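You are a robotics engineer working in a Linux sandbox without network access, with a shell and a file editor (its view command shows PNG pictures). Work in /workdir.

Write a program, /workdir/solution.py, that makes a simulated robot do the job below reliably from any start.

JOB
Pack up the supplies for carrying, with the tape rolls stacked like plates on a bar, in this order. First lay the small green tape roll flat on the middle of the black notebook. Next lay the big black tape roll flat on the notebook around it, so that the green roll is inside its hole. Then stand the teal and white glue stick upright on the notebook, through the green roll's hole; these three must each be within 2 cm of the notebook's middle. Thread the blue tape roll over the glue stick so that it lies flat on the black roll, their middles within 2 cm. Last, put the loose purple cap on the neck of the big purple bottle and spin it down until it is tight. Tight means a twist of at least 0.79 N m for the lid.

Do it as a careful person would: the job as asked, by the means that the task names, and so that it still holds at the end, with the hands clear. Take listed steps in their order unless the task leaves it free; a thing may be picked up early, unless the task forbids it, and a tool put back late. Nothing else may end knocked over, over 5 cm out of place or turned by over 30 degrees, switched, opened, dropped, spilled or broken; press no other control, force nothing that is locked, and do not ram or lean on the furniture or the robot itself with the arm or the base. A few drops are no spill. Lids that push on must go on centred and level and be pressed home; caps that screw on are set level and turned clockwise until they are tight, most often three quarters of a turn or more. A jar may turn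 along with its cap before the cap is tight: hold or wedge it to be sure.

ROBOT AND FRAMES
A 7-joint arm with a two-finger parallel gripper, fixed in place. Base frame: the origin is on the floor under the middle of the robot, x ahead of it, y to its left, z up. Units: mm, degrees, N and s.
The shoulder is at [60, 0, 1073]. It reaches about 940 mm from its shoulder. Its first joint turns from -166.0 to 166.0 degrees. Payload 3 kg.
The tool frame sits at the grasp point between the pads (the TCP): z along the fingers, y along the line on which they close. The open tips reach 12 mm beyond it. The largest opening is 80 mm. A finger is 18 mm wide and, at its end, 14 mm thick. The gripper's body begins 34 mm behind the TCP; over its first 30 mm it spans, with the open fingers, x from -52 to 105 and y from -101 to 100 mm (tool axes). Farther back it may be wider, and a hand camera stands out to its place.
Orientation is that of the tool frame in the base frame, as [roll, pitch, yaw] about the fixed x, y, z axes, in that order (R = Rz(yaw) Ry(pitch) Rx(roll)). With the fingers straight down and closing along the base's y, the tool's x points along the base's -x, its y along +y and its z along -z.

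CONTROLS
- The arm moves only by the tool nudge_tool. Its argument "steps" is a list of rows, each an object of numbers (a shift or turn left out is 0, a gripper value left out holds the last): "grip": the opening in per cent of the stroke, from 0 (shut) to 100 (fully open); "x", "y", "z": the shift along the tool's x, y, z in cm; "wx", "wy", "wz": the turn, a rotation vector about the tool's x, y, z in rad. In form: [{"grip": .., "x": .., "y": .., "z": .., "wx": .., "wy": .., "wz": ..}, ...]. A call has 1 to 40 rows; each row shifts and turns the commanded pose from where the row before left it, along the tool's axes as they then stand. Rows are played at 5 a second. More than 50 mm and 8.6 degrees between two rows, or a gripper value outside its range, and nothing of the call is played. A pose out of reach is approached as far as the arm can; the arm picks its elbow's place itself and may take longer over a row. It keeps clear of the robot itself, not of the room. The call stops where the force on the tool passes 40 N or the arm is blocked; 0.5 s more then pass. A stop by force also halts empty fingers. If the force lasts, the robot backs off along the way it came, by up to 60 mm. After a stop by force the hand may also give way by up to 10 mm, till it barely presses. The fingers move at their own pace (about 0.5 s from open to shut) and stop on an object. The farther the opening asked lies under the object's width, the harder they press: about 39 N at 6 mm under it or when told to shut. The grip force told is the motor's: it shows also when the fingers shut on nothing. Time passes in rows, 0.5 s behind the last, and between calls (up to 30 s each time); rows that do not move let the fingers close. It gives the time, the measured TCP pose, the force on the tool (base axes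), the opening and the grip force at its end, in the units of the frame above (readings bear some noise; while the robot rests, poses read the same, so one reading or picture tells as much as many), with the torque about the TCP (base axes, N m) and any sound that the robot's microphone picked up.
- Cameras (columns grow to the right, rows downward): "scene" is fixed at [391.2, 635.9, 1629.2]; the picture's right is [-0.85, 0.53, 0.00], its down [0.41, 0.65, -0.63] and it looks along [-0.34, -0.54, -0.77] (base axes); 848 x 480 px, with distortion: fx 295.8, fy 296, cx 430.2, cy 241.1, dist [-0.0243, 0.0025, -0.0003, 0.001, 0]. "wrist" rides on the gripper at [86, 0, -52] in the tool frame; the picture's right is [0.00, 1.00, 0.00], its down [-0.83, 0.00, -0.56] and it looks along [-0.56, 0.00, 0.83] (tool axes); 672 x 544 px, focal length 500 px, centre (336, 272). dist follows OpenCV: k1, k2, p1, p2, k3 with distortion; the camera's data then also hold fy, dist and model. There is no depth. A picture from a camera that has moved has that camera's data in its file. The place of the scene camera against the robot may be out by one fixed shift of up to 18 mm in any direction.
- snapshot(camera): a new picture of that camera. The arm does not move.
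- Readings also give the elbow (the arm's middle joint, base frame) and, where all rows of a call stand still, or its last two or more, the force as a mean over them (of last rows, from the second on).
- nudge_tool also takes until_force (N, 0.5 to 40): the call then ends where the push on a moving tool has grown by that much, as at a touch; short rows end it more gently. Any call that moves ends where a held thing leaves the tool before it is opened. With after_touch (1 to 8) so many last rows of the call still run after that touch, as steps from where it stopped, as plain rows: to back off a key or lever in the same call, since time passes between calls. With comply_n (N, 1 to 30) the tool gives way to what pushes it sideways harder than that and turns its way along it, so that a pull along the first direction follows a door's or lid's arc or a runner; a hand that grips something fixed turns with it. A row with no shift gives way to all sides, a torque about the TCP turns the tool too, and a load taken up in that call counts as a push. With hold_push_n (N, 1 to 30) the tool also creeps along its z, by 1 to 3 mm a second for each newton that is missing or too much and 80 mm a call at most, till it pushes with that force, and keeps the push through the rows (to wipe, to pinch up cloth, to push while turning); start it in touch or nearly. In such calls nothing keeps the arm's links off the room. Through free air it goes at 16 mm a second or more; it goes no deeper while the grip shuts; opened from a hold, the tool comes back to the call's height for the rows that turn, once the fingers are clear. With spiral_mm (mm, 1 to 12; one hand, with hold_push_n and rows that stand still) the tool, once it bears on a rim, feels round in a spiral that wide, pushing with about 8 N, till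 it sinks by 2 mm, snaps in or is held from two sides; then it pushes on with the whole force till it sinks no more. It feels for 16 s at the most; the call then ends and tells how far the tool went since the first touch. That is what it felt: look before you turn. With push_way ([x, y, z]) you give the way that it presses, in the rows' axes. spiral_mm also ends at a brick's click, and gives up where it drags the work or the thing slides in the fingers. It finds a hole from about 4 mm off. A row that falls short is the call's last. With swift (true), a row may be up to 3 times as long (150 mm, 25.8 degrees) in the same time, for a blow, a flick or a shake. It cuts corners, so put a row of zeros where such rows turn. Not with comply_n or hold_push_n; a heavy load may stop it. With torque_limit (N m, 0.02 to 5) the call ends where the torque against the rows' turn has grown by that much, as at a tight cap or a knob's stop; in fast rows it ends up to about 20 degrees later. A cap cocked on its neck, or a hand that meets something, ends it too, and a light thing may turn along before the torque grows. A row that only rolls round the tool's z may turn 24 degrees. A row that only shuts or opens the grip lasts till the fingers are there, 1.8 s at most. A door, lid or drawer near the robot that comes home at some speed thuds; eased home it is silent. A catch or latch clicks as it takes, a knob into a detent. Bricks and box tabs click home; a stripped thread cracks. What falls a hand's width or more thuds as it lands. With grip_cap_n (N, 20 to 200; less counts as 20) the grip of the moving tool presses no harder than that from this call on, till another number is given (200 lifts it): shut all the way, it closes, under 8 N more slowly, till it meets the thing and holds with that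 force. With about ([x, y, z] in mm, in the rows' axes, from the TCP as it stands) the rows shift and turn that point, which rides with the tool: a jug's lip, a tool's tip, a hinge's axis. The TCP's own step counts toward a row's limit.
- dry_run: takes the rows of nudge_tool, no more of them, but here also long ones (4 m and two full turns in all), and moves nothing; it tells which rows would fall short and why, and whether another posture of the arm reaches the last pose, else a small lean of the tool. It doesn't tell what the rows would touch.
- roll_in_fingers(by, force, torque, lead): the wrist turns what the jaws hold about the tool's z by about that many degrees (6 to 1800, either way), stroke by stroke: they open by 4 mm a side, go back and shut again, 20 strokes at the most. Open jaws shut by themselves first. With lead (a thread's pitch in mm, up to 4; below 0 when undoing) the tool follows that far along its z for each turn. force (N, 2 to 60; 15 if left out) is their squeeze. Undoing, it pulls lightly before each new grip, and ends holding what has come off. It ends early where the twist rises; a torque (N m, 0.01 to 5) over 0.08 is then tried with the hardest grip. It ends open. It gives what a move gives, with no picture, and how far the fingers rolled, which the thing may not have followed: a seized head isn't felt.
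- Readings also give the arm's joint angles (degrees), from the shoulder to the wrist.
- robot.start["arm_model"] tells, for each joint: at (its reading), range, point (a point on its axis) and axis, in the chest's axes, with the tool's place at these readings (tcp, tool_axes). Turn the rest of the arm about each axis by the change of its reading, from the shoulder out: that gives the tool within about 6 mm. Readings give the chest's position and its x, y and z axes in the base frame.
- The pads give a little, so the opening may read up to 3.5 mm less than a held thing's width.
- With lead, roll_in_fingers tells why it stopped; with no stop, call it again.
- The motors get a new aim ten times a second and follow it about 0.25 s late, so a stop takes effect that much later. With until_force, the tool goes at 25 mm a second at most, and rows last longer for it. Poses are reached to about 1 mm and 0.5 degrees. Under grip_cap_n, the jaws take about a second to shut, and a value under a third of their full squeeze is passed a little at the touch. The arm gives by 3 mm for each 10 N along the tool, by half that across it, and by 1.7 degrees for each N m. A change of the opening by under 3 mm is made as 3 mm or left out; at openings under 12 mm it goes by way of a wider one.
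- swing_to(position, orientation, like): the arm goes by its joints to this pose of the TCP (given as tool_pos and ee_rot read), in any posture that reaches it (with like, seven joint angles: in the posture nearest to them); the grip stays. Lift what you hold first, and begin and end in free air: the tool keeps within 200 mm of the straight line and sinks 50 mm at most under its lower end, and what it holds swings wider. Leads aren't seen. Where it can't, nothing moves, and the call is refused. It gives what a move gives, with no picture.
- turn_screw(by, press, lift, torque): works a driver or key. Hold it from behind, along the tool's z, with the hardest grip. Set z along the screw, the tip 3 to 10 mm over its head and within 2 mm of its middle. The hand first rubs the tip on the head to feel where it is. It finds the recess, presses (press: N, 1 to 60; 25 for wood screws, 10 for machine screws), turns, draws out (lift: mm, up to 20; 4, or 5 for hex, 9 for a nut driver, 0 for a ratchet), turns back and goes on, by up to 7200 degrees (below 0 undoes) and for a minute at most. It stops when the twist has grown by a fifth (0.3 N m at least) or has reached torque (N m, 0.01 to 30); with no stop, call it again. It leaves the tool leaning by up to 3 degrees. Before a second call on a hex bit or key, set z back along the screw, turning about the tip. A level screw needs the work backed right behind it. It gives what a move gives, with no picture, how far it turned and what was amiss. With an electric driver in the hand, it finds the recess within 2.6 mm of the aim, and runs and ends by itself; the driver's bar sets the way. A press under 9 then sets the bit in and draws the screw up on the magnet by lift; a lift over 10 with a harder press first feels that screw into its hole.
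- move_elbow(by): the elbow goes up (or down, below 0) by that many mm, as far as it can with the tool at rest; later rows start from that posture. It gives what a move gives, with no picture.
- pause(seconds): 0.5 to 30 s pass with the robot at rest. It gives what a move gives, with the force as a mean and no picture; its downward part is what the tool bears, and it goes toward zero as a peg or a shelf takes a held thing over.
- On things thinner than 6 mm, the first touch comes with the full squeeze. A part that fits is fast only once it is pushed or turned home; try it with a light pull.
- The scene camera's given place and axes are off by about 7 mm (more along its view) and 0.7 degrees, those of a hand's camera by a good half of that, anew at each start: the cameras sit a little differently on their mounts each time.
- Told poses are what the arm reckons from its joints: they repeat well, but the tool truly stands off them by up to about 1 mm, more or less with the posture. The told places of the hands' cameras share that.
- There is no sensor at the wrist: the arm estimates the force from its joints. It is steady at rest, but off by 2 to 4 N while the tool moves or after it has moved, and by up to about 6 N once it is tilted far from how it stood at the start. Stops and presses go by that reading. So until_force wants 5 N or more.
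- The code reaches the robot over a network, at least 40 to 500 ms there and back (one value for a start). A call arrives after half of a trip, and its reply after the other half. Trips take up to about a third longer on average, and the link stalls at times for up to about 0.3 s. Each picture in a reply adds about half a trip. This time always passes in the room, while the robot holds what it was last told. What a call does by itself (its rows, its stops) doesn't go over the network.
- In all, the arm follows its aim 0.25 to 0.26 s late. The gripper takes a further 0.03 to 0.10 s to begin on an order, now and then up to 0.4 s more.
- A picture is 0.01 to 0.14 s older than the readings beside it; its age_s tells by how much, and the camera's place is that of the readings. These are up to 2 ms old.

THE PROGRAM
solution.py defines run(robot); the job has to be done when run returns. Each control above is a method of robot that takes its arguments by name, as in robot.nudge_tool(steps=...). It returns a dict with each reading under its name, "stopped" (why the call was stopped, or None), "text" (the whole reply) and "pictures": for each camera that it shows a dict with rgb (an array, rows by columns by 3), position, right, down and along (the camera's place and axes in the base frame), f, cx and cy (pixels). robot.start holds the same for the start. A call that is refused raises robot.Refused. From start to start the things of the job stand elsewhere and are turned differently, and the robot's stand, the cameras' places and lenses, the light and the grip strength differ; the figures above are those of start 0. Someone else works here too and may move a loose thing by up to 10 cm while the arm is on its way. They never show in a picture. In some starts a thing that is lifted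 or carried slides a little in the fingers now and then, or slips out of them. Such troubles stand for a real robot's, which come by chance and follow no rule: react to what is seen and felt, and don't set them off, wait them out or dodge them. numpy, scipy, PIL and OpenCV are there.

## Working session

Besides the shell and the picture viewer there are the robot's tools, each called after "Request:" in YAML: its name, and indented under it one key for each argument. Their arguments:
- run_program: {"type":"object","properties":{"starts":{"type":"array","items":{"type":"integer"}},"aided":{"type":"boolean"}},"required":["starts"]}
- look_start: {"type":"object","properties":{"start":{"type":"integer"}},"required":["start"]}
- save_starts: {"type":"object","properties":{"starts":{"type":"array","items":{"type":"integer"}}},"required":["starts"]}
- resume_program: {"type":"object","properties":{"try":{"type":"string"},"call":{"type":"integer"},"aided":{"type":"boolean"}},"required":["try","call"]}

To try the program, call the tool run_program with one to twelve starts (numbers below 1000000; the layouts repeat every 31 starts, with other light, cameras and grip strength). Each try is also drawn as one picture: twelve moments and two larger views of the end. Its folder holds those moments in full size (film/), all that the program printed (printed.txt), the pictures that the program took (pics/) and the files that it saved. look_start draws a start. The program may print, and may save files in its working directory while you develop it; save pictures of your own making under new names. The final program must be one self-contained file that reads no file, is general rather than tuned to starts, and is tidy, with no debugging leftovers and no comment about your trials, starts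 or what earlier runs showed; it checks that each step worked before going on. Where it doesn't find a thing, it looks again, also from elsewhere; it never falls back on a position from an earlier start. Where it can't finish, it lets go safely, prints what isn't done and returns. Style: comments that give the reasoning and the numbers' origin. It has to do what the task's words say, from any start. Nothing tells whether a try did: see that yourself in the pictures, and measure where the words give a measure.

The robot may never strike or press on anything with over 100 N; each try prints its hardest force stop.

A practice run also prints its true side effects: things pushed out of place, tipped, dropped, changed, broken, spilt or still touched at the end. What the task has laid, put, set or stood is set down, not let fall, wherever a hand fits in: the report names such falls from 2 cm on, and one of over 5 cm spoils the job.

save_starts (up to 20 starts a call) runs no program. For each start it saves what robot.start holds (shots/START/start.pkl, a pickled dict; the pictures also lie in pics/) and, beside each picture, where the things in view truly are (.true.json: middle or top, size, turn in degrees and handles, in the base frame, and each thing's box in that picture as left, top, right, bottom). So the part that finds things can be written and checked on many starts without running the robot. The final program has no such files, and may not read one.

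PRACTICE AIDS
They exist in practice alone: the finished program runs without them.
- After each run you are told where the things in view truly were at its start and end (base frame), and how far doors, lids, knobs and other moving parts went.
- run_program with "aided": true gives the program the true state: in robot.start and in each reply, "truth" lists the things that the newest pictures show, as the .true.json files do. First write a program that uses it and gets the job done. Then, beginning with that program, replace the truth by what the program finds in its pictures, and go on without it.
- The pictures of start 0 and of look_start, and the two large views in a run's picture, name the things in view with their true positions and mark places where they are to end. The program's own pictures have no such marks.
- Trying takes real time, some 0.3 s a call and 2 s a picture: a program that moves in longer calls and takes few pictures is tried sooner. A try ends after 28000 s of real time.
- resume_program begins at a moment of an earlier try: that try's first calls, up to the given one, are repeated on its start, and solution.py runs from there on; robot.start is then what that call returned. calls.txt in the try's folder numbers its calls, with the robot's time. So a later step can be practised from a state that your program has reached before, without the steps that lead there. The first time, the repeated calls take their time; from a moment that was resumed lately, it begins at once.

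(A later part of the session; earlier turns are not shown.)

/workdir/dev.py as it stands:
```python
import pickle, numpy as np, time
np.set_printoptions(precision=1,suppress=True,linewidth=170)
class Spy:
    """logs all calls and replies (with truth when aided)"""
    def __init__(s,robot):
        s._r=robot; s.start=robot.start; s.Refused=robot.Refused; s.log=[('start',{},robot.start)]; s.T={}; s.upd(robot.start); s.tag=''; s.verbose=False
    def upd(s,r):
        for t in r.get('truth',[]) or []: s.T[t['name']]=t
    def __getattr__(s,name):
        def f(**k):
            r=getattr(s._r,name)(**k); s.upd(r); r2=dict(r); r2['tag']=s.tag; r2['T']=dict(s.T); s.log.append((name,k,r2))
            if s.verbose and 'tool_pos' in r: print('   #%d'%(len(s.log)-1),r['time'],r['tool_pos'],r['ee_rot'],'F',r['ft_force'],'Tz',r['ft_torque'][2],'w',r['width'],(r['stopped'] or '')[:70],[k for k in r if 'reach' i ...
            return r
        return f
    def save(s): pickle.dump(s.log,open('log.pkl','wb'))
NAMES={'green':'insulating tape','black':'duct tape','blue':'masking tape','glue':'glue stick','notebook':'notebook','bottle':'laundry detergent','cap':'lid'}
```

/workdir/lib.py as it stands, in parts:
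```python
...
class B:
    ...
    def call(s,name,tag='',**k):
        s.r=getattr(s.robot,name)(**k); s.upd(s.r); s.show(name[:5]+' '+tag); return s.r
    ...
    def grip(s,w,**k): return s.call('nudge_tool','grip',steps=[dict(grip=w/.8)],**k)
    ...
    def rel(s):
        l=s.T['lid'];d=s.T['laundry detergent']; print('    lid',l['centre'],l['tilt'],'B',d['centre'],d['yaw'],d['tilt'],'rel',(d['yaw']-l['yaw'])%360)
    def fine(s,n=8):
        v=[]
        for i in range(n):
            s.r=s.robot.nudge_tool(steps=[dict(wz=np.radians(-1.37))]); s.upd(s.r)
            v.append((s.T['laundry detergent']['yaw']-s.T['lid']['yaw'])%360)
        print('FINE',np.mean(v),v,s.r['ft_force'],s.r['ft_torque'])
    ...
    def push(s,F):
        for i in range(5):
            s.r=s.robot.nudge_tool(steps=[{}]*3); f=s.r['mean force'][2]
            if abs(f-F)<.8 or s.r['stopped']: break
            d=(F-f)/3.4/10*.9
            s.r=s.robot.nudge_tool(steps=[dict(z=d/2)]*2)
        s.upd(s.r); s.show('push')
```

```bash
cd /workdir; cat lib.py | head -60; for r in 009 010 011 012 013; do echo == $r; sed -n 4,40p runs/${r}_start6/solution.py | cut -c1-160; cut -c1-135 runs/${r}_start6/printed.txt | grep -v '^push' | tail -28; done
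```

```text
import numpy as np, time, pickle
from scipy.spatial.transform import Rotation as Rot
np.set_printoptions(precision=2,suppress=True,linewidth=160)
def pose(r):
    return np.array(r['tool_pos'],float), Rot.from_euler('xyz',r['ee_rot'],degrees=True).as_matrix()
def down(yaw,lean=0):
    return Rot.from_euler('z',yaw,degrees=True).as_matrix()@Rot.from_euler('y',-lean,degrees=True).as_matrix()@np.diag([-1.,1,-1])
def rows(p0,R0,p1,R1,step=40,ang=7.5,grip=None):
    rv=Rot.from_matrix(R0.T@R1).as_rotvec()
    n=int(max(1,np.ceil(np.linalg.norm(p1-p0)/step),np.ceil(np.degrees(np.linalg.norm(rv))/ang)))
    out=[];R=R0
    for i in range(n):
        d=R.T@(p1-p0)/n/10; w=rv/n
        o=dict(x=d[0],y=d[1],z=d[2],wx=w[0],wy=w[1],wz=w[2])
        o={k:float(v) for k,v in o.items()}
        if grip is not None:o['grip']=grip
        out.append(o); R=R@Rot.from_rotvec(w).as_matrix()
    return out
def az(c): return np.degrees(np.arctan2(c[1],c[0]-60))
class B:
    def __init__(s,robot):
        s.robot=robot; s.r=robot.start; s.log=[]; s.T={}; s.upd(s.r)
    def upd(s,r):
        for t in r.get('truth',[]): s.T[t['name']]=t
    def show(s,tag,r=None):
        r=r or s.r
        extra={k:v for k,v in r.items() if k not in('stopped','text','time','tool_pos','ee_rot','ft_force','ft_torque','width','gripper_force','joint angles','elbow',"joints allow a turn about the tool's z of",'chest position','chest axes','truth','pictures')}
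        print(tag,'t',r['time'],r['tool_pos'],r['ee_rot'],'F',r['ft_force'],'T',r['ft_torque'],'w',r['width'],r['gripper_force'],(r['stopped'] or '')[:90],{k:v for k,v in extra.items() if not k.startswith('stopped')} or '')
    def call(s,name,tag='',**k):
        s.r=getattr(s.robot,name)(**k); s.upd(s.r); s.show(name[:5]+' '+tag); return s.r
    def go(s,p,R=None,grip=None,step=40,ang=7.5,**k):
        p0,R0=pose(s.r); R=R0 if R is None else R
        return s.call('nudge_tool',str(np.round(p,1)),steps=rows(p0,R0,np.array(p,float),R,step,ang,grip=grip),**k)
    def up(s,dz,**k): return s.go(pose(s.r)[0]+[0,0,dz],**k)
    def grip(s,w,**k): return s.call('nudge_tool','grip',steps=[dict(grip=w/.8)],**k)
    def snap(s,c='wrist',tag=''):
        q=s.robot.snapshot(camera=c); s.upd(q); s.log.append(dict(tag=tag,pic=q['pictures'][c],r={k:v for k,v in s.r.items() if k!='pictures'},truth=dict(s.T)))
        if c=='wrist':
            p,R=pose(s.r); print('  cam in tool',R.T@(q['pictures'][c]['position']-p))
        return q
    def th(s,*names):
        for n in names:
            t=s.T.get(n); print('   ',n,t and (t['centre'],t['yaw'],t['tilt'],t['foot_top_z']))
    def save(s): pickle.dump(s.log,open('log.pkl','wb'))
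    def rel(s):
        l=s.T['lid'];d=s.T['laundry detergent']; print('    lid',l['centre'],l['tilt'],'B',d['centre'],d['yaw'],d['tilt'],'rel',(d['yaw']-l['yaw'])%360)
    def fine(s,n=8):
        v=[]
        for i in range(n):
            s.r=s.robot.nudge_tool(steps=[dict(wz=np.radians(-1.37))]); s.upd(s.r)
            v.append((s.T['laundry detergent']['yaw']-s.T['lid']['yaw'])%360)
        print('FINE',np.mean(v),v,s.r['ft_force'],s.r['ft_torque'])
    def tq(s,tag='',n=4):
        v=[];f=[]
        for i in range(n):
            s.r=s.robot.nudge_tool(steps=[{}]); s.upd(s.r); v.append(s.r['ft_torque'][2]); f.append(s.r['ft_force'][2])
        d=s.T['laundry detergent']
        print(tag,'yaw',s.r['ee_rot'][2],'tq',v,'Fz %.1f'%np.mean(f),'B',d['yaw'],d['handles'][0][:2],'rel',(d['yaw']-s.T['lid']['yaw'])%360)
    def push(s,F):
        for i in range(5):
== 009
    b=B(robot); N='laundry detergent'
    b.call('pause',seconds=.5); b.rel()
    b.call('roll_in_fingers',by=120,force=40,torque=1.0,lead=3); b.rel(); print(b.r['text'])
    b.up(60); b.rel()
pause  t 38.9 [362.8, 498.8, 1171.9] [-180.0, -0.4, -41.4] F [1.5, 1.0, 1.2] T [0.0, -0.14, 0.04] w 56.5 33.3  {'mean force': [1.31, 0.
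    lid [363.0, 499.0, 1177.0] 0 B [363.0, 499.0, 1051.0] -150.0 0 rel 353.0
roll_  t 46.3 [362.0, 499.4, 1172.3] [-179.5, 0.3, -161.2] F [0.4, -0.3, 0.7] T [-0.05, 0.13, 0.13] w 71.4 0.1  {'mean force': [0.49, -
    lid [361.0, 500.0, 1177.0] 0 B [361.0, 500.0, 1051.0] 110.0 0 rel 13.0
time: 46.3
tool_pos: [362.0, 499.4, 1172.3]
ee_rot: [-179.5, 0.3, -161.2]
ft_force: [0.4, -0.3, 0.7]
mean force: [0.49, -0.21, 0.49]
ft_torque: [-0.05, 0.13, 0.13]
width: 71.4
gripper_force: 0.1
joint angles: [50.6, 3.8, 8.7, 98.8, -1.2, 77.5, 40.8]
elbow: [115.0, 86.9, 1382.8]
chest position: [0.2, -0.1, 1073.1]
chest axes: [[1.0, 0.0, 0.0], [0.0, 1.0, 0.0], [0.0, 0.0, 1.0]]
fingers rolled: 120.0
strokes: 2
nudge [ 362.   499.4 1232.3] t 47.5 [361.8, 499.0, 1233.2] [-179.5, 0.3, -161.2] F [0.7, 1.2, 0.8] T [-0.21, 0.03, 0.11] w 71.4 0.0  
    lid [361.0, 500.0, 1177.0] 0 B [361.0, 500.0, 1051.0] 110.0 0 rel 13.0
== 010
    b=B(robot); N='laundry detergent'
    b.call('nudge_tool',steps=[dict(wz=np.radians(-15))]*2); b.rel()
    b.call('nudge_tool',steps=[{}]*12,hold_push_n=30)
    b.call('nudge_tool',steps=[dict(wz=np.radians(23.9))]*3,hold_push_n=30); b.rel()
    b.call('pause',seconds=.5)
    # how far does the push go in plain rows?
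    for i in range(5):
        b.call('nudge_tool',steps=[dict(z=.08)]); 
        if b.r['stopped']: break
    b.call('nudge_tool',steps=[dict(wz=np.radians(2))]*4); b.rel()
    b.call('nudge_tool',steps=[dict(wz=np.radians(2))]*4); b.rel()
nudge  t 38.8 [362.7, 498.7, 1172.2] [179.9, -0.4, -11.3] F [1.1, -1.2, 0.8] T [0.17, 0.18, 0.18] w 56.5 33.3  
    lid [363.0, 499.0, 1177.0] 0 B [363.0, 499.0, 1051.0] -150.0 0 rel 323.0
nudge  t 42.0 [362.8, 498.6, 1172.1] [-179.7, -0.6, -11.3] F [-0.5, -1.7, 29.9] T [-0.14, 0.13, 0.18] w 56.3 32.6  {'mean force': [-0.1
nudge  t 43.7 [361.3, 499.4, 1171.2] [-179.3, 0.2, -82.1] F [-0.4, -1.0, 27.7] T [0.08, 0.05, 0.47] w 56.5 33.1  
    lid [361.0, 499.0, 1177.0] 0 B [361.0, 499.0, 1051.0] -164.0 0 rel 19.0
pause  t 45.0 [361.3, 499.5, 1171.2] [-179.4, 0.3, -82.1] F [-1.1, -1.1, 28.2] T [0.11, 0.04, 0.35] w 56.5 33.4  {'mean force': [-1.05,
nudge  t 46.0 [361.3, 499.5, 1171.1] [-179.4, 0.2, -82.2] F [-2.3, -1.3, 31.1] T [0.1, 0.09, 0.41] w 56.5 32.7  
nudge  t 47.0 [361.3, 499.5, 1171.1] [-179.4, 0.3, -82.3] F [-1.9, -1.2, 30.9] T [0.09, 0.13, 0.41] w 56.5 33.2  
nudge  t 48.0 [361.3, 499.5, 1171.1] [-179.4, 0.3, -82.3] F [-2.1, -1.3, 32.2] T [0.11, 0.09, 0.34] w 56.5 32.9  
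nudge  t 49.0 [361.3, 499.5, 1171.0] [-179.4, 0.3, -82.2] F [-2.0, -1.4, 34.4] T [0.1, 0.15, 0.46] w 56.5 33.4  
nudge  t 50.0 [361.3, 499.5, 1171.0] [-179.4, 0.4, -82.2] F [-2.3, -1.5, 36.2] T [0.1, 0.14, 0.42] w 56.5 32.8  
nudge  t 51.7 [361.9, 499.8, 1170.6] [-179.3, 0.5, -89.8] F [0.3, -0.3, 33.3] T [-0.1, 0.21, 0.71] w 56.5 32.6  
    lid [362.0, 499.0, 1177.0] 0 B [362.0, 499.0, 1051.0] -171.0 0 rel 20.0
nudge  t 53.3 [362.0, 499.9, 1170.3] [-179.3, 0.6, -97.7] F [-1.5, 0.3, 34.5] T [-0.23, 0.01, 0.74] w 56.5 32.8  
    lid [362.0, 499.0, 1177.0] 0 B [362.0, 499.0, 1051.0] -178.0 0 rel 21.0
== 011
    b=B(robot); N='laundry detergent'
    b.call('nudge_tool',steps=[dict(wz=np.radians(-15))]*2); b.rel()
    b.call('nudge_tool',steps=[{}]*12,hold_push_n=30)
    b.call('nudge_tool',steps=[dict(z=.15)]); 
    b.call('nudge_tool',steps=[dict(wz=np.radians(25.7),z=.03)]*3,swift=True); b.rel()
    b.call('nudge_tool',steps=[dict(z=-.5)]*2);b.call('nudge_tool',steps=[dict(z=-.2)]*2)
    b.fine()
nudge  t 38.8 [362.7, 498.7, 1172.2] [179.9, -0.4, -11.3] F [1.1, -1.2, 0.8] T [0.17, 0.18, 0.18] w 56.5 33.3  
    lid [363.0, 499.0, 1177.0] 0 B [363.0, 499.0, 1051.0] -150.0 0 rel 323.0
nudge  t 42.0 [362.8, 498.6, 1172.1] [-179.7, -0.6, -11.3] F [-0.5, -1.7, 29.9] T [-0.14, 0.13, 0.18] w 56.3 32.6  {'mean force': [-0.1
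nudge  t 43.0 [362.8, 498.6, 1172.0] [-179.6, -0.6, -11.3] F [-0.6, -2.0, 31.9] T [-0.16, 0.13, 0.18] w 56.3 32.6  
nudge  t 44.5 [361.0, 499.4, 1170.0] [-179.4, 0.2, -87.4] F [-0.6, 0.4, 30.9] T [-0.19, 0.18, 0.64] w 56.7 33.4  
    lid [361.0, 499.0, 1177.0] 0 B [361.0, 499.0, 1051.0] -168.0 0 rel 20.0
nudge  t 45.7 [361.0, 499.4, 1170.0] [-179.5, 0.1, -87.5] F [-0.9, 0.5, 14.0] T [0.05, 0.02, 0.56] w 56.5 32.8  
nudge  t 46.9 [361.1, 499.4, 1170.1] [-179.5, 0.0, -87.7] F [-0.8, 0.5, 6.5] T [0.11, -0.04, 0.45] w 56.5 33.2  
FINE 20.0 [20.0, 20.0, 20.0, 20.0, 20.0, 20.0, 20.0, 20.0] [1.3, 1.0, 6.5] [-0.13, -0.17, -0.26]
== 012
    b=B(robot); N='laundry detergent'
    b.call('nudge_tool',steps=[{}]*12,hold_push_n=30)
    b.call('nudge_tool',steps=[dict(z=.15)]); 
    for i in range(6):
        b.call('nudge_tool',steps=[dict(wz=np.radians(2),z=.003)]*4); b.rel()
    b.call('nudge_tool',steps=[dict(z=-.5)]*2);b.call('nudge_tool',steps=[dict(z=-.2)]*2)
    b.fine()
    try:
        b.call('turn_screw',by=25,press=55,lift=0,torque=1.2); print(b.r['text']); b.rel()
    except robot.Refused as e: print('refused',e)
    b.fine()
nudge  t 46.6 [363.0, 499.1, 1171.5] [-179.4, -0.1, -64.2] F [2.7, -1.7, 30.5] T [-0.26, 0.07, 0.74] w 56.3 33.1  
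    lid [363.0, 499.0, 1177.0] 0 B [363.0, 499.0, 1051.0] -150.0 0 rel 16.0
nudge  t 48.2 [362.5, 499.1, 1171.4] [-179.4, 0.0, -72.1] F [1.6, 0.4, 30.5] T [-0.27, 0.08, 0.67] w 56.3 32.9  
    lid [362.0, 499.0, 1177.0] 0 B [362.0, 499.0, 1051.0] -156.0 0 rel 18.0
nudge  t 49.9 [362.3, 498.9, 1171.4] [-179.4, 0.1, -80.0] F [-0.6, -0.5, 31.6] T [-0.37, -0.11, 0.67] w 56.3 32.8  
    lid [362.0, 499.0, 1177.0] 0 B [362.0, 499.0, 1051.0] -163.0 0 rel 19.0
nudge  t 51.5 [361.9, 499.4, 1171.3] [-179.4, 0.2, -88.1] F [0.6, -1.9, 29.9] T [-0.19, 0.1, 0.57] w 56.3 32.8  
    lid [362.0, 499.0, 1177.0] 0 B [362.0, 499.0, 1051.0] -170.0 0 rel 20.0
nudge  t 52.7 [361.9, 499.3, 1171.4] [-179.5, 0.2, -88.4] F [1.2, 0.6, 12.4] T [0.04, -0.08, 0.37] w 56.3 33.3  
nudge  t 53.9 [362.0, 499.2, 1171.4] [-179.4, 0.0, -88.6] F [0.8, 0.6, 5.6] T [0.06, -0.21, 0.29] w 56.3 33.2  
FINE 19.125 [19.0, 20.0, 19.0, 19.0, 19.0, 19.0, 19.0, 19.0] [0.6, 1.2, 7.0] [-0.04, -0.2, -0.25]
turn_  t 83.1 [360.4, 492.1, 1171.9] [-173.8, 3.1, -95.4] F [0.3, -1.5, 0.8] T [-0.13, 0.1, 0.13] w 58.0 32.8 the force on the tool pas
time: 83.1
tool_pos: [360.4, 492.1, 1171.9]
ee_rot: [-173.8, 3.1, -95.4]
ft_force: [0.3, -1.5, 0.8]
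ft_torque: [-0.13, 0.1, 0.13]
width: 58.0
gripper_force: 32.8
joint angles: [48.4, -0.9, 11.4, 106.1, -4.4, 69.5, -23.3]
elbow: [98.2, 67.0, 1390.3]
chest position: [-0.1, -0.0, 1073.0]
chest axes: [[1.0, 0.0, 0.0], [0.0, 1.0, 0.0001], [0.0, -0.0001, 1.0]]
stops so far: 1, the hardest at 42 N
stopped: the force on the tool passed its limit at 42 N (the readings are from after the stop); the commanded pose is now the measured 
turned: 3.0
    lid [361.0, 492.0, 1177.0] 0 B [361.0, 491.0, 1052.0] -178.0 0 rel 19.0
FINE 19.375 [19.0, 19.0, 19.0, 19.0, 20.0, 20.0, 19.0, 20.0] [-1.9, 0.4, -1.7] [0.29, 0.54, 0.0]
== 013
    b=B(robot); N='laundry detergent'
    b.call('nudge_tool',steps=[{}]*12,hold_push_n=30)
    b.call('nudge_tool',steps=[dict(z=.1)]*3); 
    b.tq()
    for i in range(16):
        b.r=robot.nudge_tool(steps=[dict(wz=np.radians(2),z=.002)]); t=b.r['ft_torque'][2]; b.tq(str(t),3)
    robot.pause(seconds=10); b.tq('late')
    b.r=robot.nudge_tool(steps=[dict(wz=np.radians(2),z=.002)]); b.tq()
    for i in range(8):
        b.r=robot.nudge_tool(steps=[dict(wz=np.radians(-2))]); t=b.r['ft_torque'][2]; b.tq(str(t),1)
nudge  t 42.2 [362.8, 498.9, 1171.8] [-179.4, -0.2, -41.3] F [-1.3, -2.1, 34.8] T [-0.2, 0.09, 0.03] w 56.3 33.0  
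 yaw -41.3 tq [0.07, 0.05, 0.07, 0.06] Fz 33.9 B -150.0 [305.0, 465.0] rel 353.0
0.09 yaw -43.3 tq [0.1, 0.05, 0.02] Fz 34.0 B -150.0 [305.0, 465.0] rel 355.0
0.12 yaw -45.3 tq [0.13, 0.14, 0.11] Fz 33.0 B -150.0 [305.0, 465.0] rel 358.0
0.08 yaw -47.3 tq [0.03, 0.11, 0.04] Fz 33.3 B -150.0 [305.0, 465.0] rel 0.0
0.11 yaw -49.2 tq [0.13, 0.13, 0.07] Fz 33.0 B -150.0 [305.0, 465.0] rel 2.0
0.1 yaw -51.3 tq [0.07, 0.07, 0.08] Fz 32.2 B -150.0 [305.0, 465.0] rel 4.0
0.18 yaw -53.2 tq [0.16, 0.13, 0.15] Fz 30.4 B -150.0 [305.0, 465.0] rel 6.0
0.2 yaw -55.1 tq [0.23, 0.19, 0.16] Fz 32.7 B -150.0 [305.0, 465.0] rel 8.0
0.32 yaw -56.9 tq [0.3, 0.32, 0.32] Fz 29.7 B -150.0 [305.0, 465.0] rel 9.0
0.4 yaw -58.8 tq [0.32, 0.38, 0.31] Fz 29.4 B -150.0 [305.0, 465.0] rel 11.0
0.47 yaw -60.6 tq [0.47, 0.44, 0.39] Fz 31.2 B -150.0 [305.0, 466.0] rel 13.0
0.56 yaw -62.4 tq [0.57, 0.53, 0.52] Fz 29.4 B -150.0 [305.0, 466.0] rel 14.0
0.68 yaw -64.4 tq [0.58, 0.56, 0.51] Fz 31.0 B -151.0 [305.0, 466.0] rel 15.0
0.57 yaw -66.2 tq [0.56, 0.53, 0.5] Fz 30.9 B -151.0 [304.0, 466.0] rel 17.0
0.66 yaw -68.4 tq [0.59, 0.53, 0.56] Fz 29.7 B -153.0 [303.0, 467.0] rel 17.0
0.54 yaw -70.4 tq [0.47, 0.48, 0.57] Fz 29.0 B -154.0 [302.0, 469.0] rel 18.0
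0.5 yaw -72.4 tq [0.51, 0.56, 0.56] Fz 27.7 B -156.0 [301.0, 471.0] rel 18.0
late yaw -72.5 tq [0.55, 0.55, 0.54, 0.55] Fz 27.3 B -157.0 [301.0, 472.0] rel 17.0
 yaw -74.3 tq [0.6, 0.65, 0.6, 0.58] Fz 25.9 B -158.0 [300.0, 474.0] rel 18.0
-0.38 yaw -73.9 tq [-0.32] Fz 25.9 B -158.0 [300.0, 474.0] rel 18.0
-0.53 yaw -72.4 tq [-0.52] Fz 28.1 B -157.0 [300.0, 473.0] rel 18.0
-0.57 yaw -70.4 tq [-0.51] Fz 27.3 B -156.0 [301.0, 471.0] rel 17.0
-0.48 yaw -68.5 tq [-0.5] Fz 27.3 B -154.0 [302.0, 469.0] rel 17.0
-0.46 yaw -66.2 tq [-0.43] Fz 27.0 B -152.0 [303.0, 467.0] rel 17.0
-0.41 yaw -64.2 tq [-0.36] Fz 26.9 B -150.0 [304.0, 465.0] rel 17.0
-0.42 yaw -62.5 tq [-0.44] Fz 27.9 B -148.0 [305.0, 463.0] rel 17.0
-0.4 yaw -60.0 tq [-0.37] Fz 25.3 B -146.0 [307.0, 461.0] rel 17.0
```

```bash
cd /workdir; sed -n 58,80p lib.py; cp solution.py stub_stack.py; cat > solution.py <<'E'
import sys; sys.path.insert(0,'/workdir')
from lib import *
def run(robot):
    b=B(robot); sh=b.show; b.show=lambda tag,r=None: None if tag.startswith('push') else sh(tag,r)
    b.call('nudge_tool',steps=[dict(wz=np.radians(-20))]*3); b.rel()
    b.grip(66); b.call('nudge_tool',steps=[dict(z=.3)]*5,until_force=6); b.grip(0)
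    b.call('nudge_tool',steps=[{}]*8,hold_push_n=30)
    b.push(37.5); sh('pre')
    try:
        b.call('nudge_tool',steps=[dict(wz=np.radians(55))]*2,swift=True)
    except robot.Refused as e:
        print('refused',e)
        b.call('nudge_tool',steps=[dict(wz=np.radians(25.7),z=.02)]*4,swift=True)
    b.rel()
    b.push(0); b.fine()
    for k in range(2):
        b.push(38); sh('pre')
        b.call('nudge_tool',steps=[dict(wz=np.radians(3))]*8); b.rel()
        b.push(0); b.fine()
E
```

```text
        print(tag,'yaw',s.r['ee_rot'][2],'tq',v,'Fz %.1f'%np.mean(f),'B',d['yaw'],d['handles'][0][:2],'rel',(d['yaw']-s.T['lid']['yaw'])%360)
    def push(s,F):
        for i in range(5):
            s.r=s.robot.nudge_tool(steps=[{}]*3); f=s.r['mean force'][2]
            if abs(f-F)<.8 or s.r['stopped']: break
            d=(F-f)/3.4/10*.9
            s.r=s.robot.nudge_tool(steps=[dict(z=d/2)]*2)
        s.upd(s.r); s.show('push')
```

Request:
resume_program:
  try: "runs/008_start6"
  call: 15
  aided: true

```text
start 6: the program ran to its end; ended at 159 s after 93 calls; force stops 2, the hardest at 40 N; side effects: laundry detergent/cap is still touched; picture: runs/020_start6/film.png
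truly, at the start (base frame, mm): insulating tape middle [260.0, 397.0, 919.0], turned -143.0 degrees; notebook middle [509.0, 368.0, 916.0], turned 45.0 degrees; duct tape middle [808.0, 97.0, 934.0], turned 58.0 degrees; glue stick middle [473.0, 185.0, 958.0], turned 127.0 degrees; masking tape middle [605.0, 133.0, 922.0], turned -135.0 degrees; laundry detergent middle [363.0, 499.0, 1051.0], turned -150.0 degrees; lid middle [177.0, 573.0, 930.0], turned 45.0 degrees
truly, at the end (base frame, mm): insulating tape middle [260.0, 397.0, 919.0], turned -143.0 degrees; notebook middle [509.0, 368.0, 916.0], turned 45.0 degrees; duct tape middle [808.0, 97.0, 934.0], turned 58.0 degrees; glue stick middle [473.0, 185.0, 958.0], turned 127.0 degrees; masking tape middle [605.0, 133.0, 922.0], turned -135.0 degrees; laundry detergent middle [364.0, 501.0, 1051.0], turned -141.0 degrees; lid middle [364.0, 501.0, 1177.0], turned -162.0 degrees; tape measure middle [481.0, 608.0, 943.0], turned 115.0 degrees; pencil middle [622.0, 453.0, 914.0], turned 127.0 degrees; marker pen middle [665.0, 509.0, 919.0], turned 142.0 degrees
nudge  t 39.0 [362.5, 498.9, 1172.8] [179.8, -0.3, 18.7] F [-0.7, -1.7, -0.3] T [0.21, -0.06, 0.17] w 56.5 32.8  
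    lid [363.0, 499.0, 1178.0] 0 B [363.0, 499.0, 1052.0] -150.0 0 rel 293.0
nudge grip t 40.0 [362.4, 498.9, 1172.8] [179.4, -0.2, 18.6] F [-0.7, -1.1, -0.9] T [0.02, -0.02, 0.11] w 66.4 0.1  {'mean force': [-0.95, -1.16, -0.59]}
nudge  t 41.9 [362.6, 499.3, 1163.7] [179.4, -0.1, 18.6] F [0.4, -0.6, 1.6] T [0.0, 0.09, 0.05] w 66.4 0.0 stopped in row 5: the force on the tool changed by as much as was asked; the commanded pos 
nudge grip t 43.1 [362.7, 498.8, 1163.7] [179.7, -0.1, 18.6] F [0.2, -1.3, 2.1] T [0.03, 0.07, 0.07] w 56.3 32.8  {'mean force': [0.34, -1.23, 1.94]}
nudge  t 45.5 [362.6, 498.8, 1163.6] [179.8, -0.4, 18.7] F [-0.3, -2.2, 30.0] T [-0.36, 0.25, 0.12] w 56.3 32.7  {'mean force': [-0.24, -1.87, 25.62]}
pre t 58.6 [362.7, 499.0, 1163.3] [-179.7, -0.9, 18.6] F [0.3, -4.1, 36.3] T [-0.08, 0.19, 0.09] w 56.3 33.1  
refused row 1 steps farther than a row can; nothing moved
nudge  t 60.8 [363.1, 499.4, 1162.4] [-179.8, -0.7, -66.8] F [-2.4, 1.4, 0.9] T [-0.05, -0.12, 0.04] w 56.3 32.8 stopped in row 4: the force on the tool passed its limit at 40 N (the readings are from af {'stops so far': '1, the hardest at 40 N'}
    lid [363.0, 499.0, 1177.0] 0 B [363.0, 499.0, 1052.0] -151.0 0 rel 18.0
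FINE 18.125 [18.0, 18.0, 18.0, 18.0, 18.0, 18.0, 18.0, 19.0] [0.7, -1.5, 1.8] [0.09, 0.08, 0.01]
pre t 97.0 [363.7, 500.2, 1162.7] [-179.4, 0.0, -56.1] F [-0.6, -1.4, 34.5] T [-0.14, 0.58, -0.18] w 56.3 32.3  {'stops so far': '1, the hardest at 40 N'}
nudge  t 99.4 [363.3, 500.3, 1162.6] [-179.4, 0.1, -78.6] F [1.8, 0.1, 33.3] T [-0.47, 0.67, 0.58] w 56.3 32.3  {'stops so far': '1, the hardest at 40 N'}
    lid [363.0, 500.0, 1177.0] 0 B [363.0, 500.0, 1051.0] -160.0 0 rel 21.0
FINE 20.625 [20.0, 21.0, 20.0, 21.0, 21.0, 21.0, 20.0, 21.0] [0.3, 3.3, 3.8] [0.1, 0.46, -0.1]
pre t 134.0 [362.7, 500.3, 1162.5] [-179.7, 0.0, -69.1] F [-3.0, -0.3, 36.0] T [-0.2, 0.51, -0.09] w 56.3 32.7  {'stops so far': '1, the hardest at 40 N'}
nudge  t 135.3 [362.8, 500.3, 1162.5] [-179.7, 0.1, -70.2] F [-0.2, -2.2, 3.6] T [0.02, 0.18, 0.08] w 56.3 33.0 stopped in row 3: the force on the tool passed its limit at 40 N (the readings are from af {'stops so far': '2, the hardest at 40 N'}
    lid [363.0, 500.0, 1177.0] 0 B [363.0, 500.0, 1051.0] -152.0 0 rel 21.0
FINE 20.75 [20.0, 20.0, 21.0, 21.0, 21.0, 21.0, 21.0, 21.0] [-0.5, -0.3, -3.0] [-0.06, -0.07, 0.0]
```

```bash
cd /workdir; cat > solution.py <<'E'
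import sys; sys.path.insert(0,'/workdir')
from lib import *
def run(robot):
    b=B(robot); sh=b.show; b.show=lambda tag,r=None: None
    def tell(tag):
        r=b.r; d=b.T['laundry detergent']; print(tag,'yaw',r['ee_rot'][2],'z',r['tool_pos'][2],'F',r['ft_force'],'Tz',r['ft_torque'][2],'B',d['yaw'],d['centre'][:2],'rel',(d['yaw']-b.T['lid']['yaw'])%360,'STOP' if r['stopped'] else '')
    b.grip(66); b.call('nudge_tool',steps=[dict(z=.3)]*5,until_force=6)
    b.call('nudge_tool',steps=[dict(z=-.2)]);b.call('nudge_tool',steps=[dict(wz=np.radians(-20))]*4);b.call('nudge_tool',steps=[dict(z=.2)]); b.grip(0)
    b.call('nudge_tool',steps=[{}]*8,hold_push_n=30)
    b.push(35); tell('pre')
    for i in range(16):
        b.call('nudge_tool',steps=[dict(wz=np.radians(2.5))]*4); tell('turn')
        f=b.r['ft_force'][2]
        if f<33.5 and not b.r['stopped']: b.call('nudge_tool',steps=[dict(z=min((35.5-f)/36,.15))])
        if b.r['stopped']: b.call('nudge_tool',steps=[{}]*8,hold_push_n=30); b.push(34)
    b.push(0); b.fine()
E
```

```text
(no output)
```

Request:
resume_program:
  try: "runs/008_start6"
  call: 15
  aided: true

```text
start 6: the program ran to its end; ended at 181 s after 102 calls; force stops 5, the hardest at 40 N; side effects: laundry detergent/cap is still touched; picture: runs/021_start6/film.png
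truly, at the start (base frame, mm): insulating tape middle [260.0, 397.0, 919.0], turned -143.0 degrees; notebook middle [509.0, 368.0, 916.0], turned 45.0 degrees; duct tape middle [808.0, 97.0, 934.0], turned 58.0 degrees; glue stick middle [473.0, 185.0, 958.0], turned 127.0 degrees; masking tape middle [605.0, 133.0, 922.0], turned -135.0 degrees; laundry detergent middle [363.0, 499.0, 1051.0], turned -150.0 degrees; lid middle [177.0, 573.0, 930.0], turned 45.0 degrees
truly, at the end (base frame, mm): insulating tape middle [260.0, 397.0, 919.0], turned -143.0 degrees; notebook middle [509.0, 368.0, 916.0], turned 45.0 degrees; duct tape middle [808.0, 97.0, 934.0], turned 58.0 degrees; glue stick middle [473.0, 185.0, 958.0], turned 127.0 degrees; masking tape middle [605.0, 133.0, 922.0], turned -135.0 degrees; laundry detergent middle [363.0, 502.0, 1051.0], turned 118.0 degrees; lid middle [363.0, 502.0, 1177.0], turned 97.0 degrees; tape measure middle [481.0, 608.0, 943.0], turned 115.0 degrees; pencil middle [622.0, 453.0, 914.0], turned 127.0 degrees; marker pen middle [665.0, 509.0, 919.0], turned 142.0 degrees
pre yaw 38.5 z 1162.7 F [1.0, -4.1, 35.0] Tz -0.03 B -150.0 [363.0, 499.0] rel 352.0 
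turn yaw 28.7 z 1162.6 F [-1.4, -2.6, 34.7] Tz 0.11 B -150.0 [363.0, 499.0] rel 2.0 
turn yaw 19.2 z 1162.6 F [-0.4, -2.5, 34.4] Tz 0.46 B -150.0 [363.0, 499.0] rel 11.0 
turn yaw 9.8 z 1162.7 F [-0.8, -0.3, 35.8] Tz 0.64 B -152.0 [363.0, 500.0] rel 18.0 
turn yaw 4.4 z 1162.7 F [-1.1, -2.5, 4.0] Tz 0.15 B -156.0 [363.0, 500.0] rel 20.0 STOP
turn yaw -4.3 z 1162.7 F [-2.2, -3.2, 34.2] Tz 0.74 B -164.0 [363.0, 500.0] rel 20.0 
turn yaw -14.3 z 1162.7 F [0.5, -2.0, 33.3] Tz 0.75 B -173.0 [363.0, 500.0] rel 21.0 
turn yaw -24.2 z 1162.7 F [0.2, -3.0, 37.0] Tz 0.75 B 177.0 [363.0, 500.0] rel 21.0 
turn yaw -33.1 z 1162.4 F [-0.1, -3.0, 5.6] Tz 0.01 B 169.0 [364.0, 499.0] rel 22.0 STOP
turn yaw -42.1 z 1162.4 F [-0.6, -2.9, 31.7] Tz 0.67 B 160.0 [364.0, 500.0] rel 22.0 
turn yaw -52.2 z 1162.3 F [0.4, -2.8, 34.1] Tz 0.6 B 150.0 [364.0, 500.0] rel 22.0 
turn yaw -53.5 z 1162.4 F [1.4, -3.9, 3.8] Tz 0.04 B 149.0 [364.0, 499.0] rel 22.0 STOP
turn yaw -62.3 z 1162.6 F [-0.8, -2.1, 37.4] Tz 0.51 B 140.0 [363.0, 500.0] rel 22.0 
turn yaw -72.3 z 1162.6 F [-0.9, -4.1, 36.8] Tz 0.73 B 130.0 [363.0, 500.0] rel 22.0 
turn yaw -80.6 z 1162.5 F [0.7, -2.8, 4.5] Tz 0.14 B 122.0 [362.0, 500.0] rel 22.0 STOP
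turn yaw -89.5 z 1162.4 F [0.8, -1.7, 34.2] Tz 0.64 B 112.0 [362.0, 501.0] rel 21.0 
turn yaw -94.2 z 1162.4 F [-0.7, -4.1, 6.2] Tz 0.13 B 108.0 [362.0, 501.0] rel 22.0 STOP
FINE 21.5 [21.0, 22.0, 21.0, 22.0, 22.0, 21.0, 22.0, 21.0] [-2.0, -0.1, 1.2] [0.09, 0.15, -0.1]
```

```bash
cd /workdir; cat > solution.py <<'E'
import sys; sys.path.insert(0,'/workdir')
from lib import *
def run(robot):
    b=B(robot); sh=b.show; b.show=lambda tag,r=None: None
    def tell(tag):
        r=b.r; d=b.T['laundry detergent']; print(tag,'yaw',r['ee_rot'][2],'z',r['tool_pos'][2],'F',r['ft_force'],'Tz',r['ft_torque'][2],'B',d['yaw'],d['centre'][:2],'rel',(d['yaw']-b.T['lid']['yaw'])%360,'STOP' if r['stopped'] else '')
    b.call('nudge_tool',steps=[dict(wz=np.radians(-20))]*3)
    b.grip(66); b.call('nudge_tool',steps=[dict(z=.3)]*5,until_force=6); b.grip(0)
    b.call('nudge_tool',steps=[{}]*8,hold_push_n=30)
    b.push(33.5); tell('pre')
    b.call('nudge_tool',steps=[dict(wz=np.radians(25.7),z=.02)]*3+[dict(wz=np.radians(25.7))]*3,swift=True); tell('run')
    b.push(0); b.fine()
    for i in range(3):
        b.call('nudge_tool',steps=[dict(wz=np.radians(-20))]*3)
        b.call('nudge_tool',steps=[{}]*8,hold_push_n=30)
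        b.push(33.5); tell('pre')
        b.call('nudge_tool',steps=[dict(wz=np.radians(a)) for a in (-25.7,-25.7,25.7,25.7,25.7,25.7)],swift=True); tell('flick')
        b.push(0); b.fine()
E
```

```text
(no output)
```

Request:
resume_program:
  try: "runs/008_start6"
  call: 15
  aided: true

```text
start 6: the program ran to its end; ended at 191 s after 117 calls; force stops 0; side effects: laundry detergent/cap is still touched; picture: runs/022_start6/film.png
truly, at the start (base frame, mm): insulating tape middle [260.0, 397.0, 919.0], turned -143.0 degrees; notebook middle [509.0, 368.0, 916.0], turned 45.0 degrees; duct tape middle [808.0, 97.0, 934.0], turned 58.0 degrees; glue stick middle [473.0, 185.0, 958.0], turned 127.0 degrees; masking tape middle [605.0, 133.0, 922.0], turned -135.0 degrees; laundry detergent middle [363.0, 499.0, 1051.0], turned -150.0 degrees; lid middle [177.0, 573.0, 930.0], turned 45.0 degrees
truly, at the end (base frame, mm): insulating tape middle [260.0, 397.0, 919.0], turned -143.0 degrees; notebook middle [509.0, 368.0, 916.0], turned 45.0 degrees; duct tape middle [808.0, 97.0, 934.0], turned 58.0 degrees; glue stick middle [473.0, 185.0, 958.0], turned 127.0 degrees; masking tape middle [605.0, 133.0, 922.0], turned -135.0 degrees; laundry detergent middle [363.0, 499.0, 1051.0], turned -147.0 degrees; lid middle [363.0, 499.0, 1177.0], turned -169.0 degrees; tape measure middle [481.0, 608.0, 943.0], turned 115.0 degrees; pencil middle [622.0, 453.0, 914.0], turned 127.0 degrees; marker pen middle [665.0, 509.0, 919.0], turned 142.0 degrees
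pre yaw 18.6 z 1163.4 F [0.0, -3.2, 33.2] Tz 0.08 B -150.0 [363.0, 499.0] rel 293.0 
run yaw -134.8 z 1162.5 F [-0.6, -0.4, 31.0] Tz 0.53 B 143.0 [362.0, 499.0] rel 20.0 
FINE 19.25 [20.0, 19.0, 19.0, 20.0, 19.0, 19.0, 19.0, 19.0] [-0.9, 0.5, 2.0] [0.17, -0.04, -0.26]
pre yaw -64.3 z 1162.2 F [0.1, 0.6, 32.1] Tz -0.03 B -147.0 [362.0, 499.0] rel 20.0 
flick yaw -114.4 z 1162.2 F [0.9, 0.6, 34.6] Tz 0.58 B 164.0 [361.0, 499.0] rel 21.0 
FINE 20.625 [20.0, 21.0, 20.0, 20.0, 21.0, 21.0, 21.0, 21.0] [-1.5, 2.7, 1.1] [0.24, 0.09, -0.1]
pre yaw -45.0 z 1162.3 F [-0.8, -2.4, 32.6] Tz -0.01 B -127.0 [363.0, 499.0] rel 20.0 
flick yaw -95.1 z 1162.3 F [0.5, -3.0, 34.8] Tz 0.56 B -176.0 [362.0, 499.0] rel 22.0 
FINE 21.125 [21.0, 21.0, 21.0, 21.0, 22.0, 21.0, 21.0, 21.0] [0.7, -2.1, 2.1] [0.27, 0.15, -0.08]
pre yaw -25.5 z 1162.3 F [-1.9, -3.0, 33.0] Tz 0.12 B -107.0 [362.0, 499.0] rel 21.0 
flick yaw -75.8 z 1162.3 F [0.7, -1.4, 33.8] Tz 0.55 B -156.0 [362.0, 499.0] rel 22.0 
FINE 21.875 [22.0, 22.0, 21.0, 22.0, 22.0, 22.0, 22.0, 22.0] [-0.7, 1.3, 0.3] [0.08, -0.1, -0.11]
```

```bash
cd /workdir; cat > solution.py <<'E'
import sys; sys.path.insert(0,'/workdir')
from lib import *
def run(robot):
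    b=B(robot); sh=b.show; b.show=lambda tag,r=None: None
    def tell(tag):
        r=b.r; d=b.T['laundry detergent']; print(tag,'yaw',r['ee_rot'][2],'z',r['tool_pos'][2],'F',r['ft_force'],'Tz',r['ft_torque'][2],'B',d['yaw'],d['centre'][:2],'rel',(d['yaw']-b.T['lid']['yaw'])%360,'STOP '+r['stopped'][:20] if r['stopped'] else '')
    def W(*a): return [dict(wz=np.radians(x)) for x in a]
    b.grip(66); b.call('nudge_tool',steps=[dict(z=.3)]*5,until_force=6); b.grip(0)
    b.call('nudge_tool',steps=[{}]*8,hold_push_n=30)
    b.push(33); tell('pre')
    b.call('nudge_tool',steps=W(*[4]*10)); tell('slow')
    M=25.7
    for name,pat in (('start from rest',[M,M,13,0,-8,-16,-16,-16,-8,0,0]),('reversal',[-9,-17,-M,-M,M,M,17,9]),('reversal',[-9,-17,-M,-M,M,M,17,9]),('short',[-13,-M,M,13]),('sym',[-M,M])):
        b.push(33); tell('pre')
        b.call('nudge_tool',steps=W(*(pat*(40//len(pat)))),swift=True); tell(name)
        if b.r['stopped']: b.call('nudge_tool',steps=[{}]*8,hold_push_n=30)
    b.push(0); b.fine()
E
```

```text
(no output)
```

Request:
resume_program:
  try: "runs/008_start6"
  call: 15
  aided: true

```text
start 6: the program ran to its end; ended at 144 s after 52 calls; force stops 0; side effects: laundry detergent/cap is still touched; picture: runs/023_start6/film.png
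truly, at the start (base frame, mm): insulating tape middle [260.0, 397.0, 919.0], turned -143.0 degrees; notebook middle [509.0, 368.0, 916.0], turned 45.0 degrees; duct tape middle [808.0, 97.0, 934.0], turned 58.0 degrees; glue stick middle [473.0, 185.0, 958.0], turned 127.0 degrees; masking tape middle [605.0, 133.0, 922.0], turned -135.0 degrees; laundry detergent middle [363.0, 499.0, 1051.0], turned -150.0 degrees; lid middle [177.0, 573.0, 930.0], turned 45.0 degrees
truly, at the end (base frame, mm): insulating tape middle [260.0, 397.0, 919.0], turned -143.0 degrees; notebook middle [509.0, 368.0, 916.0], turned 45.0 degrees; duct tape middle [808.0, 97.0, 934.0], turned 58.0 degrees; glue stick middle [473.0, 185.0, 958.0], turned 127.0 degrees; masking tape middle [605.0, 133.0, 922.0], turned -135.0 degrees; laundry detergent middle [362.0, 498.0, 1051.0], turned -151.0 degrees; lid middle [362.0, 499.0, 1177.0], turned -175.0 degrees; tape measure middle [481.0, 608.0, 943.0], turned 115.0 degrees; pencil middle [622.0, 453.0, 914.0], turned 127.0 degrees; marker pen middle [665.0, 509.0, 919.0], turned 142.0 degrees
pre yaw -41.3 z 1162.7 F [-1.0, 1.1, 31.9] Tz 0.09 B -150.0 [363.0, 499.0] rel 353.0 
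slow yaw -79.9 z 1162.4 F [-0.4, -2.5, 32.7] Tz 0.78 B -161.0 [362.0, 498.0] rel 20.0 
pre yaw -80.0 z 1162.4 F [-0.4, -2.4, 32.2] Tz 0.72 B -161.0 [362.0, 498.0] rel 20.0 
start from rest yaw -83.3 z 1162.3 F [-1.7, 0.1, 30.1] Tz -0.36 B -164.0 [362.0, 499.0] rel 21.0 
pre yaw -82.9 z 1162.1 F [-1.2, -1.3, 33.5] Tz -0.19 B -164.0 [362.0, 499.0] rel 21.0 
reversal yaw -81.7 z 1162.1 F [-1.0, -1.5, 33.3] Tz 0.35 B -162.0 [362.0, 498.0] rel 22.0 
pre yaw -81.7 z 1162.1 F [-1.0, -1.5, 32.9] Tz 0.29 B -162.0 [362.0, 498.0] rel 22.0 
reversal yaw -81.5 z 1162.0 F [-1.7, -1.9, 34.5] Tz 0.56 B -161.0 [362.0, 498.0] rel 23.0 
pre yaw -81.6 z 1162.0 F [-1.8, -1.2, 32.3] Tz 0.52 B -161.0 [362.0, 498.0] rel 23.0 
short yaw -81.4 z 1162.0 F [-1.2, -3.5, 34.1] Tz 0.41 B -161.0 [362.0, 498.0] rel 23.0 
pre yaw -81.6 z 1162.0 F [-1.4, -3.1, 33.8] Tz 0.41 B -161.0 [362.0, 498.0] rel 23.0 
sym yaw -81.5 z 1162.2 F [-2.8, -4.8, 33.5] Tz 0.56 B -161.0 [362.0, 498.0] rel 23.0 
FINE 23.25 [23.0, 23.0, 23.0, 23.0, 24.0, 23.0, 23.0, 24.0] [2.3, 2.0, 1.9] [0.2, 0.44, -0.1]
```

```bash
cd /workdir; cat > solution.py <<'E'
import sys; sys.path.insert(0,'/workdir')
from lib import *
def run(robot):
    b=B(robot); sh=b.show; b.show=lambda tag,r=None: None
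    def tell(tag):
        r=b.r; d=b.T['laundry detergent']; print(tag,'yaw',r['ee_rot'][2],'z',r['tool_pos'][2],'F',r['ft_force'],'Tz',r['ft_torque'][2],'B',d['yaw'],d['centre'][:2],'rel',(d['yaw']-b.T['lid']['yaw'])%360,'STOP '+r['stopped'][:20] if r['stopped'] else '')
    def W(*a): return [dict(wz=np.radians(x)) for x in a]
    b.grip(66); b.call('nudge_tool',steps=[dict(z=.3)]*5,until_force=6); b.grip(0)
    b.call('nudge_tool',steps=[{}]*8,hold_push_n=30)
    b.push(33); tell('pre')
    b.call('nudge_tool',steps=W(*[4]*10)); tell('slow')
    M=25.7
    for name,pat in [('sym1',[-M,M])]*4+[('sym2',[-M,-M,M,M])]*4+[('reversal',[-9,-17,-M,-M,M,M,17,9])]*4:
        if abs(b.r['ft_force'][2]-33)>2: b.push(33)
        b.call('nudge_tool',steps=W(*(pat*(40//len(pat)))),swift=True); tell(name)
        if b.r['stopped']: b.call('nudge_tool',steps=[{}]*8,hold_push_n=30)
    b.push(0); b.fine()
E
```

```text
(no output)
```

Request:
resume_program:
  try: "runs/008_start6"
  call: 15
  aided: true

```text
start 6: the program ran to its end; ended at 189 s after 43 calls; force stops 0; side effects: laundry detergent/cap is still touched; picture: runs/024_start6/film.png
truly, at the start (base frame, mm): insulating tape middle [260.0, 397.0, 919.0], turned -143.0 degrees; notebook middle [509.0, 368.0, 916.0], turned 45.0 degrees; duct tape middle [808.0, 97.0, 934.0], turned 58.0 degrees; glue stick middle [473.0, 185.0, 958.0], turned 127.0 degrees; masking tape middle [605.0, 133.0, 922.0], turned -135.0 degrees; laundry detergent middle [363.0, 499.0, 1051.0], turned -150.0 degrees; lid middle [177.0, 573.0, 930.0], turned 45.0 degrees
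truly, at the end (base frame, mm): insulating tape middle [260.0, 397.0, 919.0], turned -143.0 degrees; notebook middle [509.0, 368.0, 916.0], turned 45.0 degrees; duct tape middle [808.0, 97.0, 934.0], turned 58.0 degrees; glue stick middle [473.0, 185.0, 958.0], turned 127.0 degrees; masking tape middle [605.0, 133.0, 922.0], turned -135.0 degrees; laundry detergent middle [362.0, 499.0, 1051.0], turned -150.0 degrees; lid middle [362.0, 499.0, 1177.0], turned -174.0 degrees; tape measure middle [481.0, 608.0, 943.0], turned 115.0 degrees; pencil middle [622.0, 453.0, 914.0], turned 127.0 degrees; marker pen middle [665.0, 509.0, 919.0], turned 142.0 degrees
pre yaw -41.3 z 1162.7 F [-1.0, 1.1, 31.9] Tz 0.09 B -150.0 [363.0, 499.0] rel 353.0 
slow yaw -79.9 z 1162.4 F [-0.4, -2.5, 32.7] Tz 0.78 B -161.0 [362.0, 498.0] rel 20.0 
sym1 yaw -80.7 z 1162.3 F [0.3, -0.2, 31.6] Tz 0.54 B -162.0 [362.0, 499.0] rel 21.0 
sym1 yaw -80.5 z 1162.2 F [0.9, -0.1, 30.8] Tz 0.37 B -161.0 [362.0, 499.0] rel 22.0 
sym1 yaw -80.4 z 1162.1 F [-0.4, -2.4, 33.5] Tz 0.42 B -160.0 [362.0, 498.0] rel 23.0 
sym1 yaw -80.3 z 1162.1 F [-1.1, -2.3, 33.8] Tz 0.7 B -161.0 [362.0, 499.0] rel 22.0 
sym2 yaw -80.2 z 1162.1 F [-0.9, -1.1, 33.7] Tz 0.89 B -161.0 [362.0, 499.0] rel 22.0 
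sym2 yaw -80.3 z 1162.1 F [-1.0, -0.3, 32.7] Tz 0.5 B -161.0 [362.0, 499.0] rel 22.0 
sym2 yaw -80.6 z 1162.1 F [-1.1, -1.6, 33.1] Tz 0.3 B -161.0 [362.0, 499.0] rel 22.0 
sym2 yaw -80.3 z 1162.1 F [-2.2, -1.2, 34.6] Tz 0.64 B -160.0 [362.0, 499.0] rel 23.0 
reversal yaw -80.2 z 1162.0 F [-2.3, -2.3, 33.4] Tz 0.62 B -160.0 [361.0, 499.0] rel 23.0 
reversal yaw -80.0 z 1162.0 F [-1.9, -1.6, 34.3] Tz 0.58 B -160.0 [362.0, 498.0] rel 23.0 
reversal yaw -80.6 z 1162.0 F [-0.9, -2.1, 33.3] Tz 0.33 B -160.0 [362.0, 499.0] rel 23.0 
reversal yaw -80.4 z 1162.3 F [1.2, -1.8, 33.1] Tz 0.67 B -160.0 [362.0, 498.0] rel 23.0 
FINE 23.375 [23.0, 24.0, 23.0, 23.0, 23.0, 23.0, 24.0, 24.0] [-0.6, 2.6, 0.8] [0.26, 0.33, -0.15]
```

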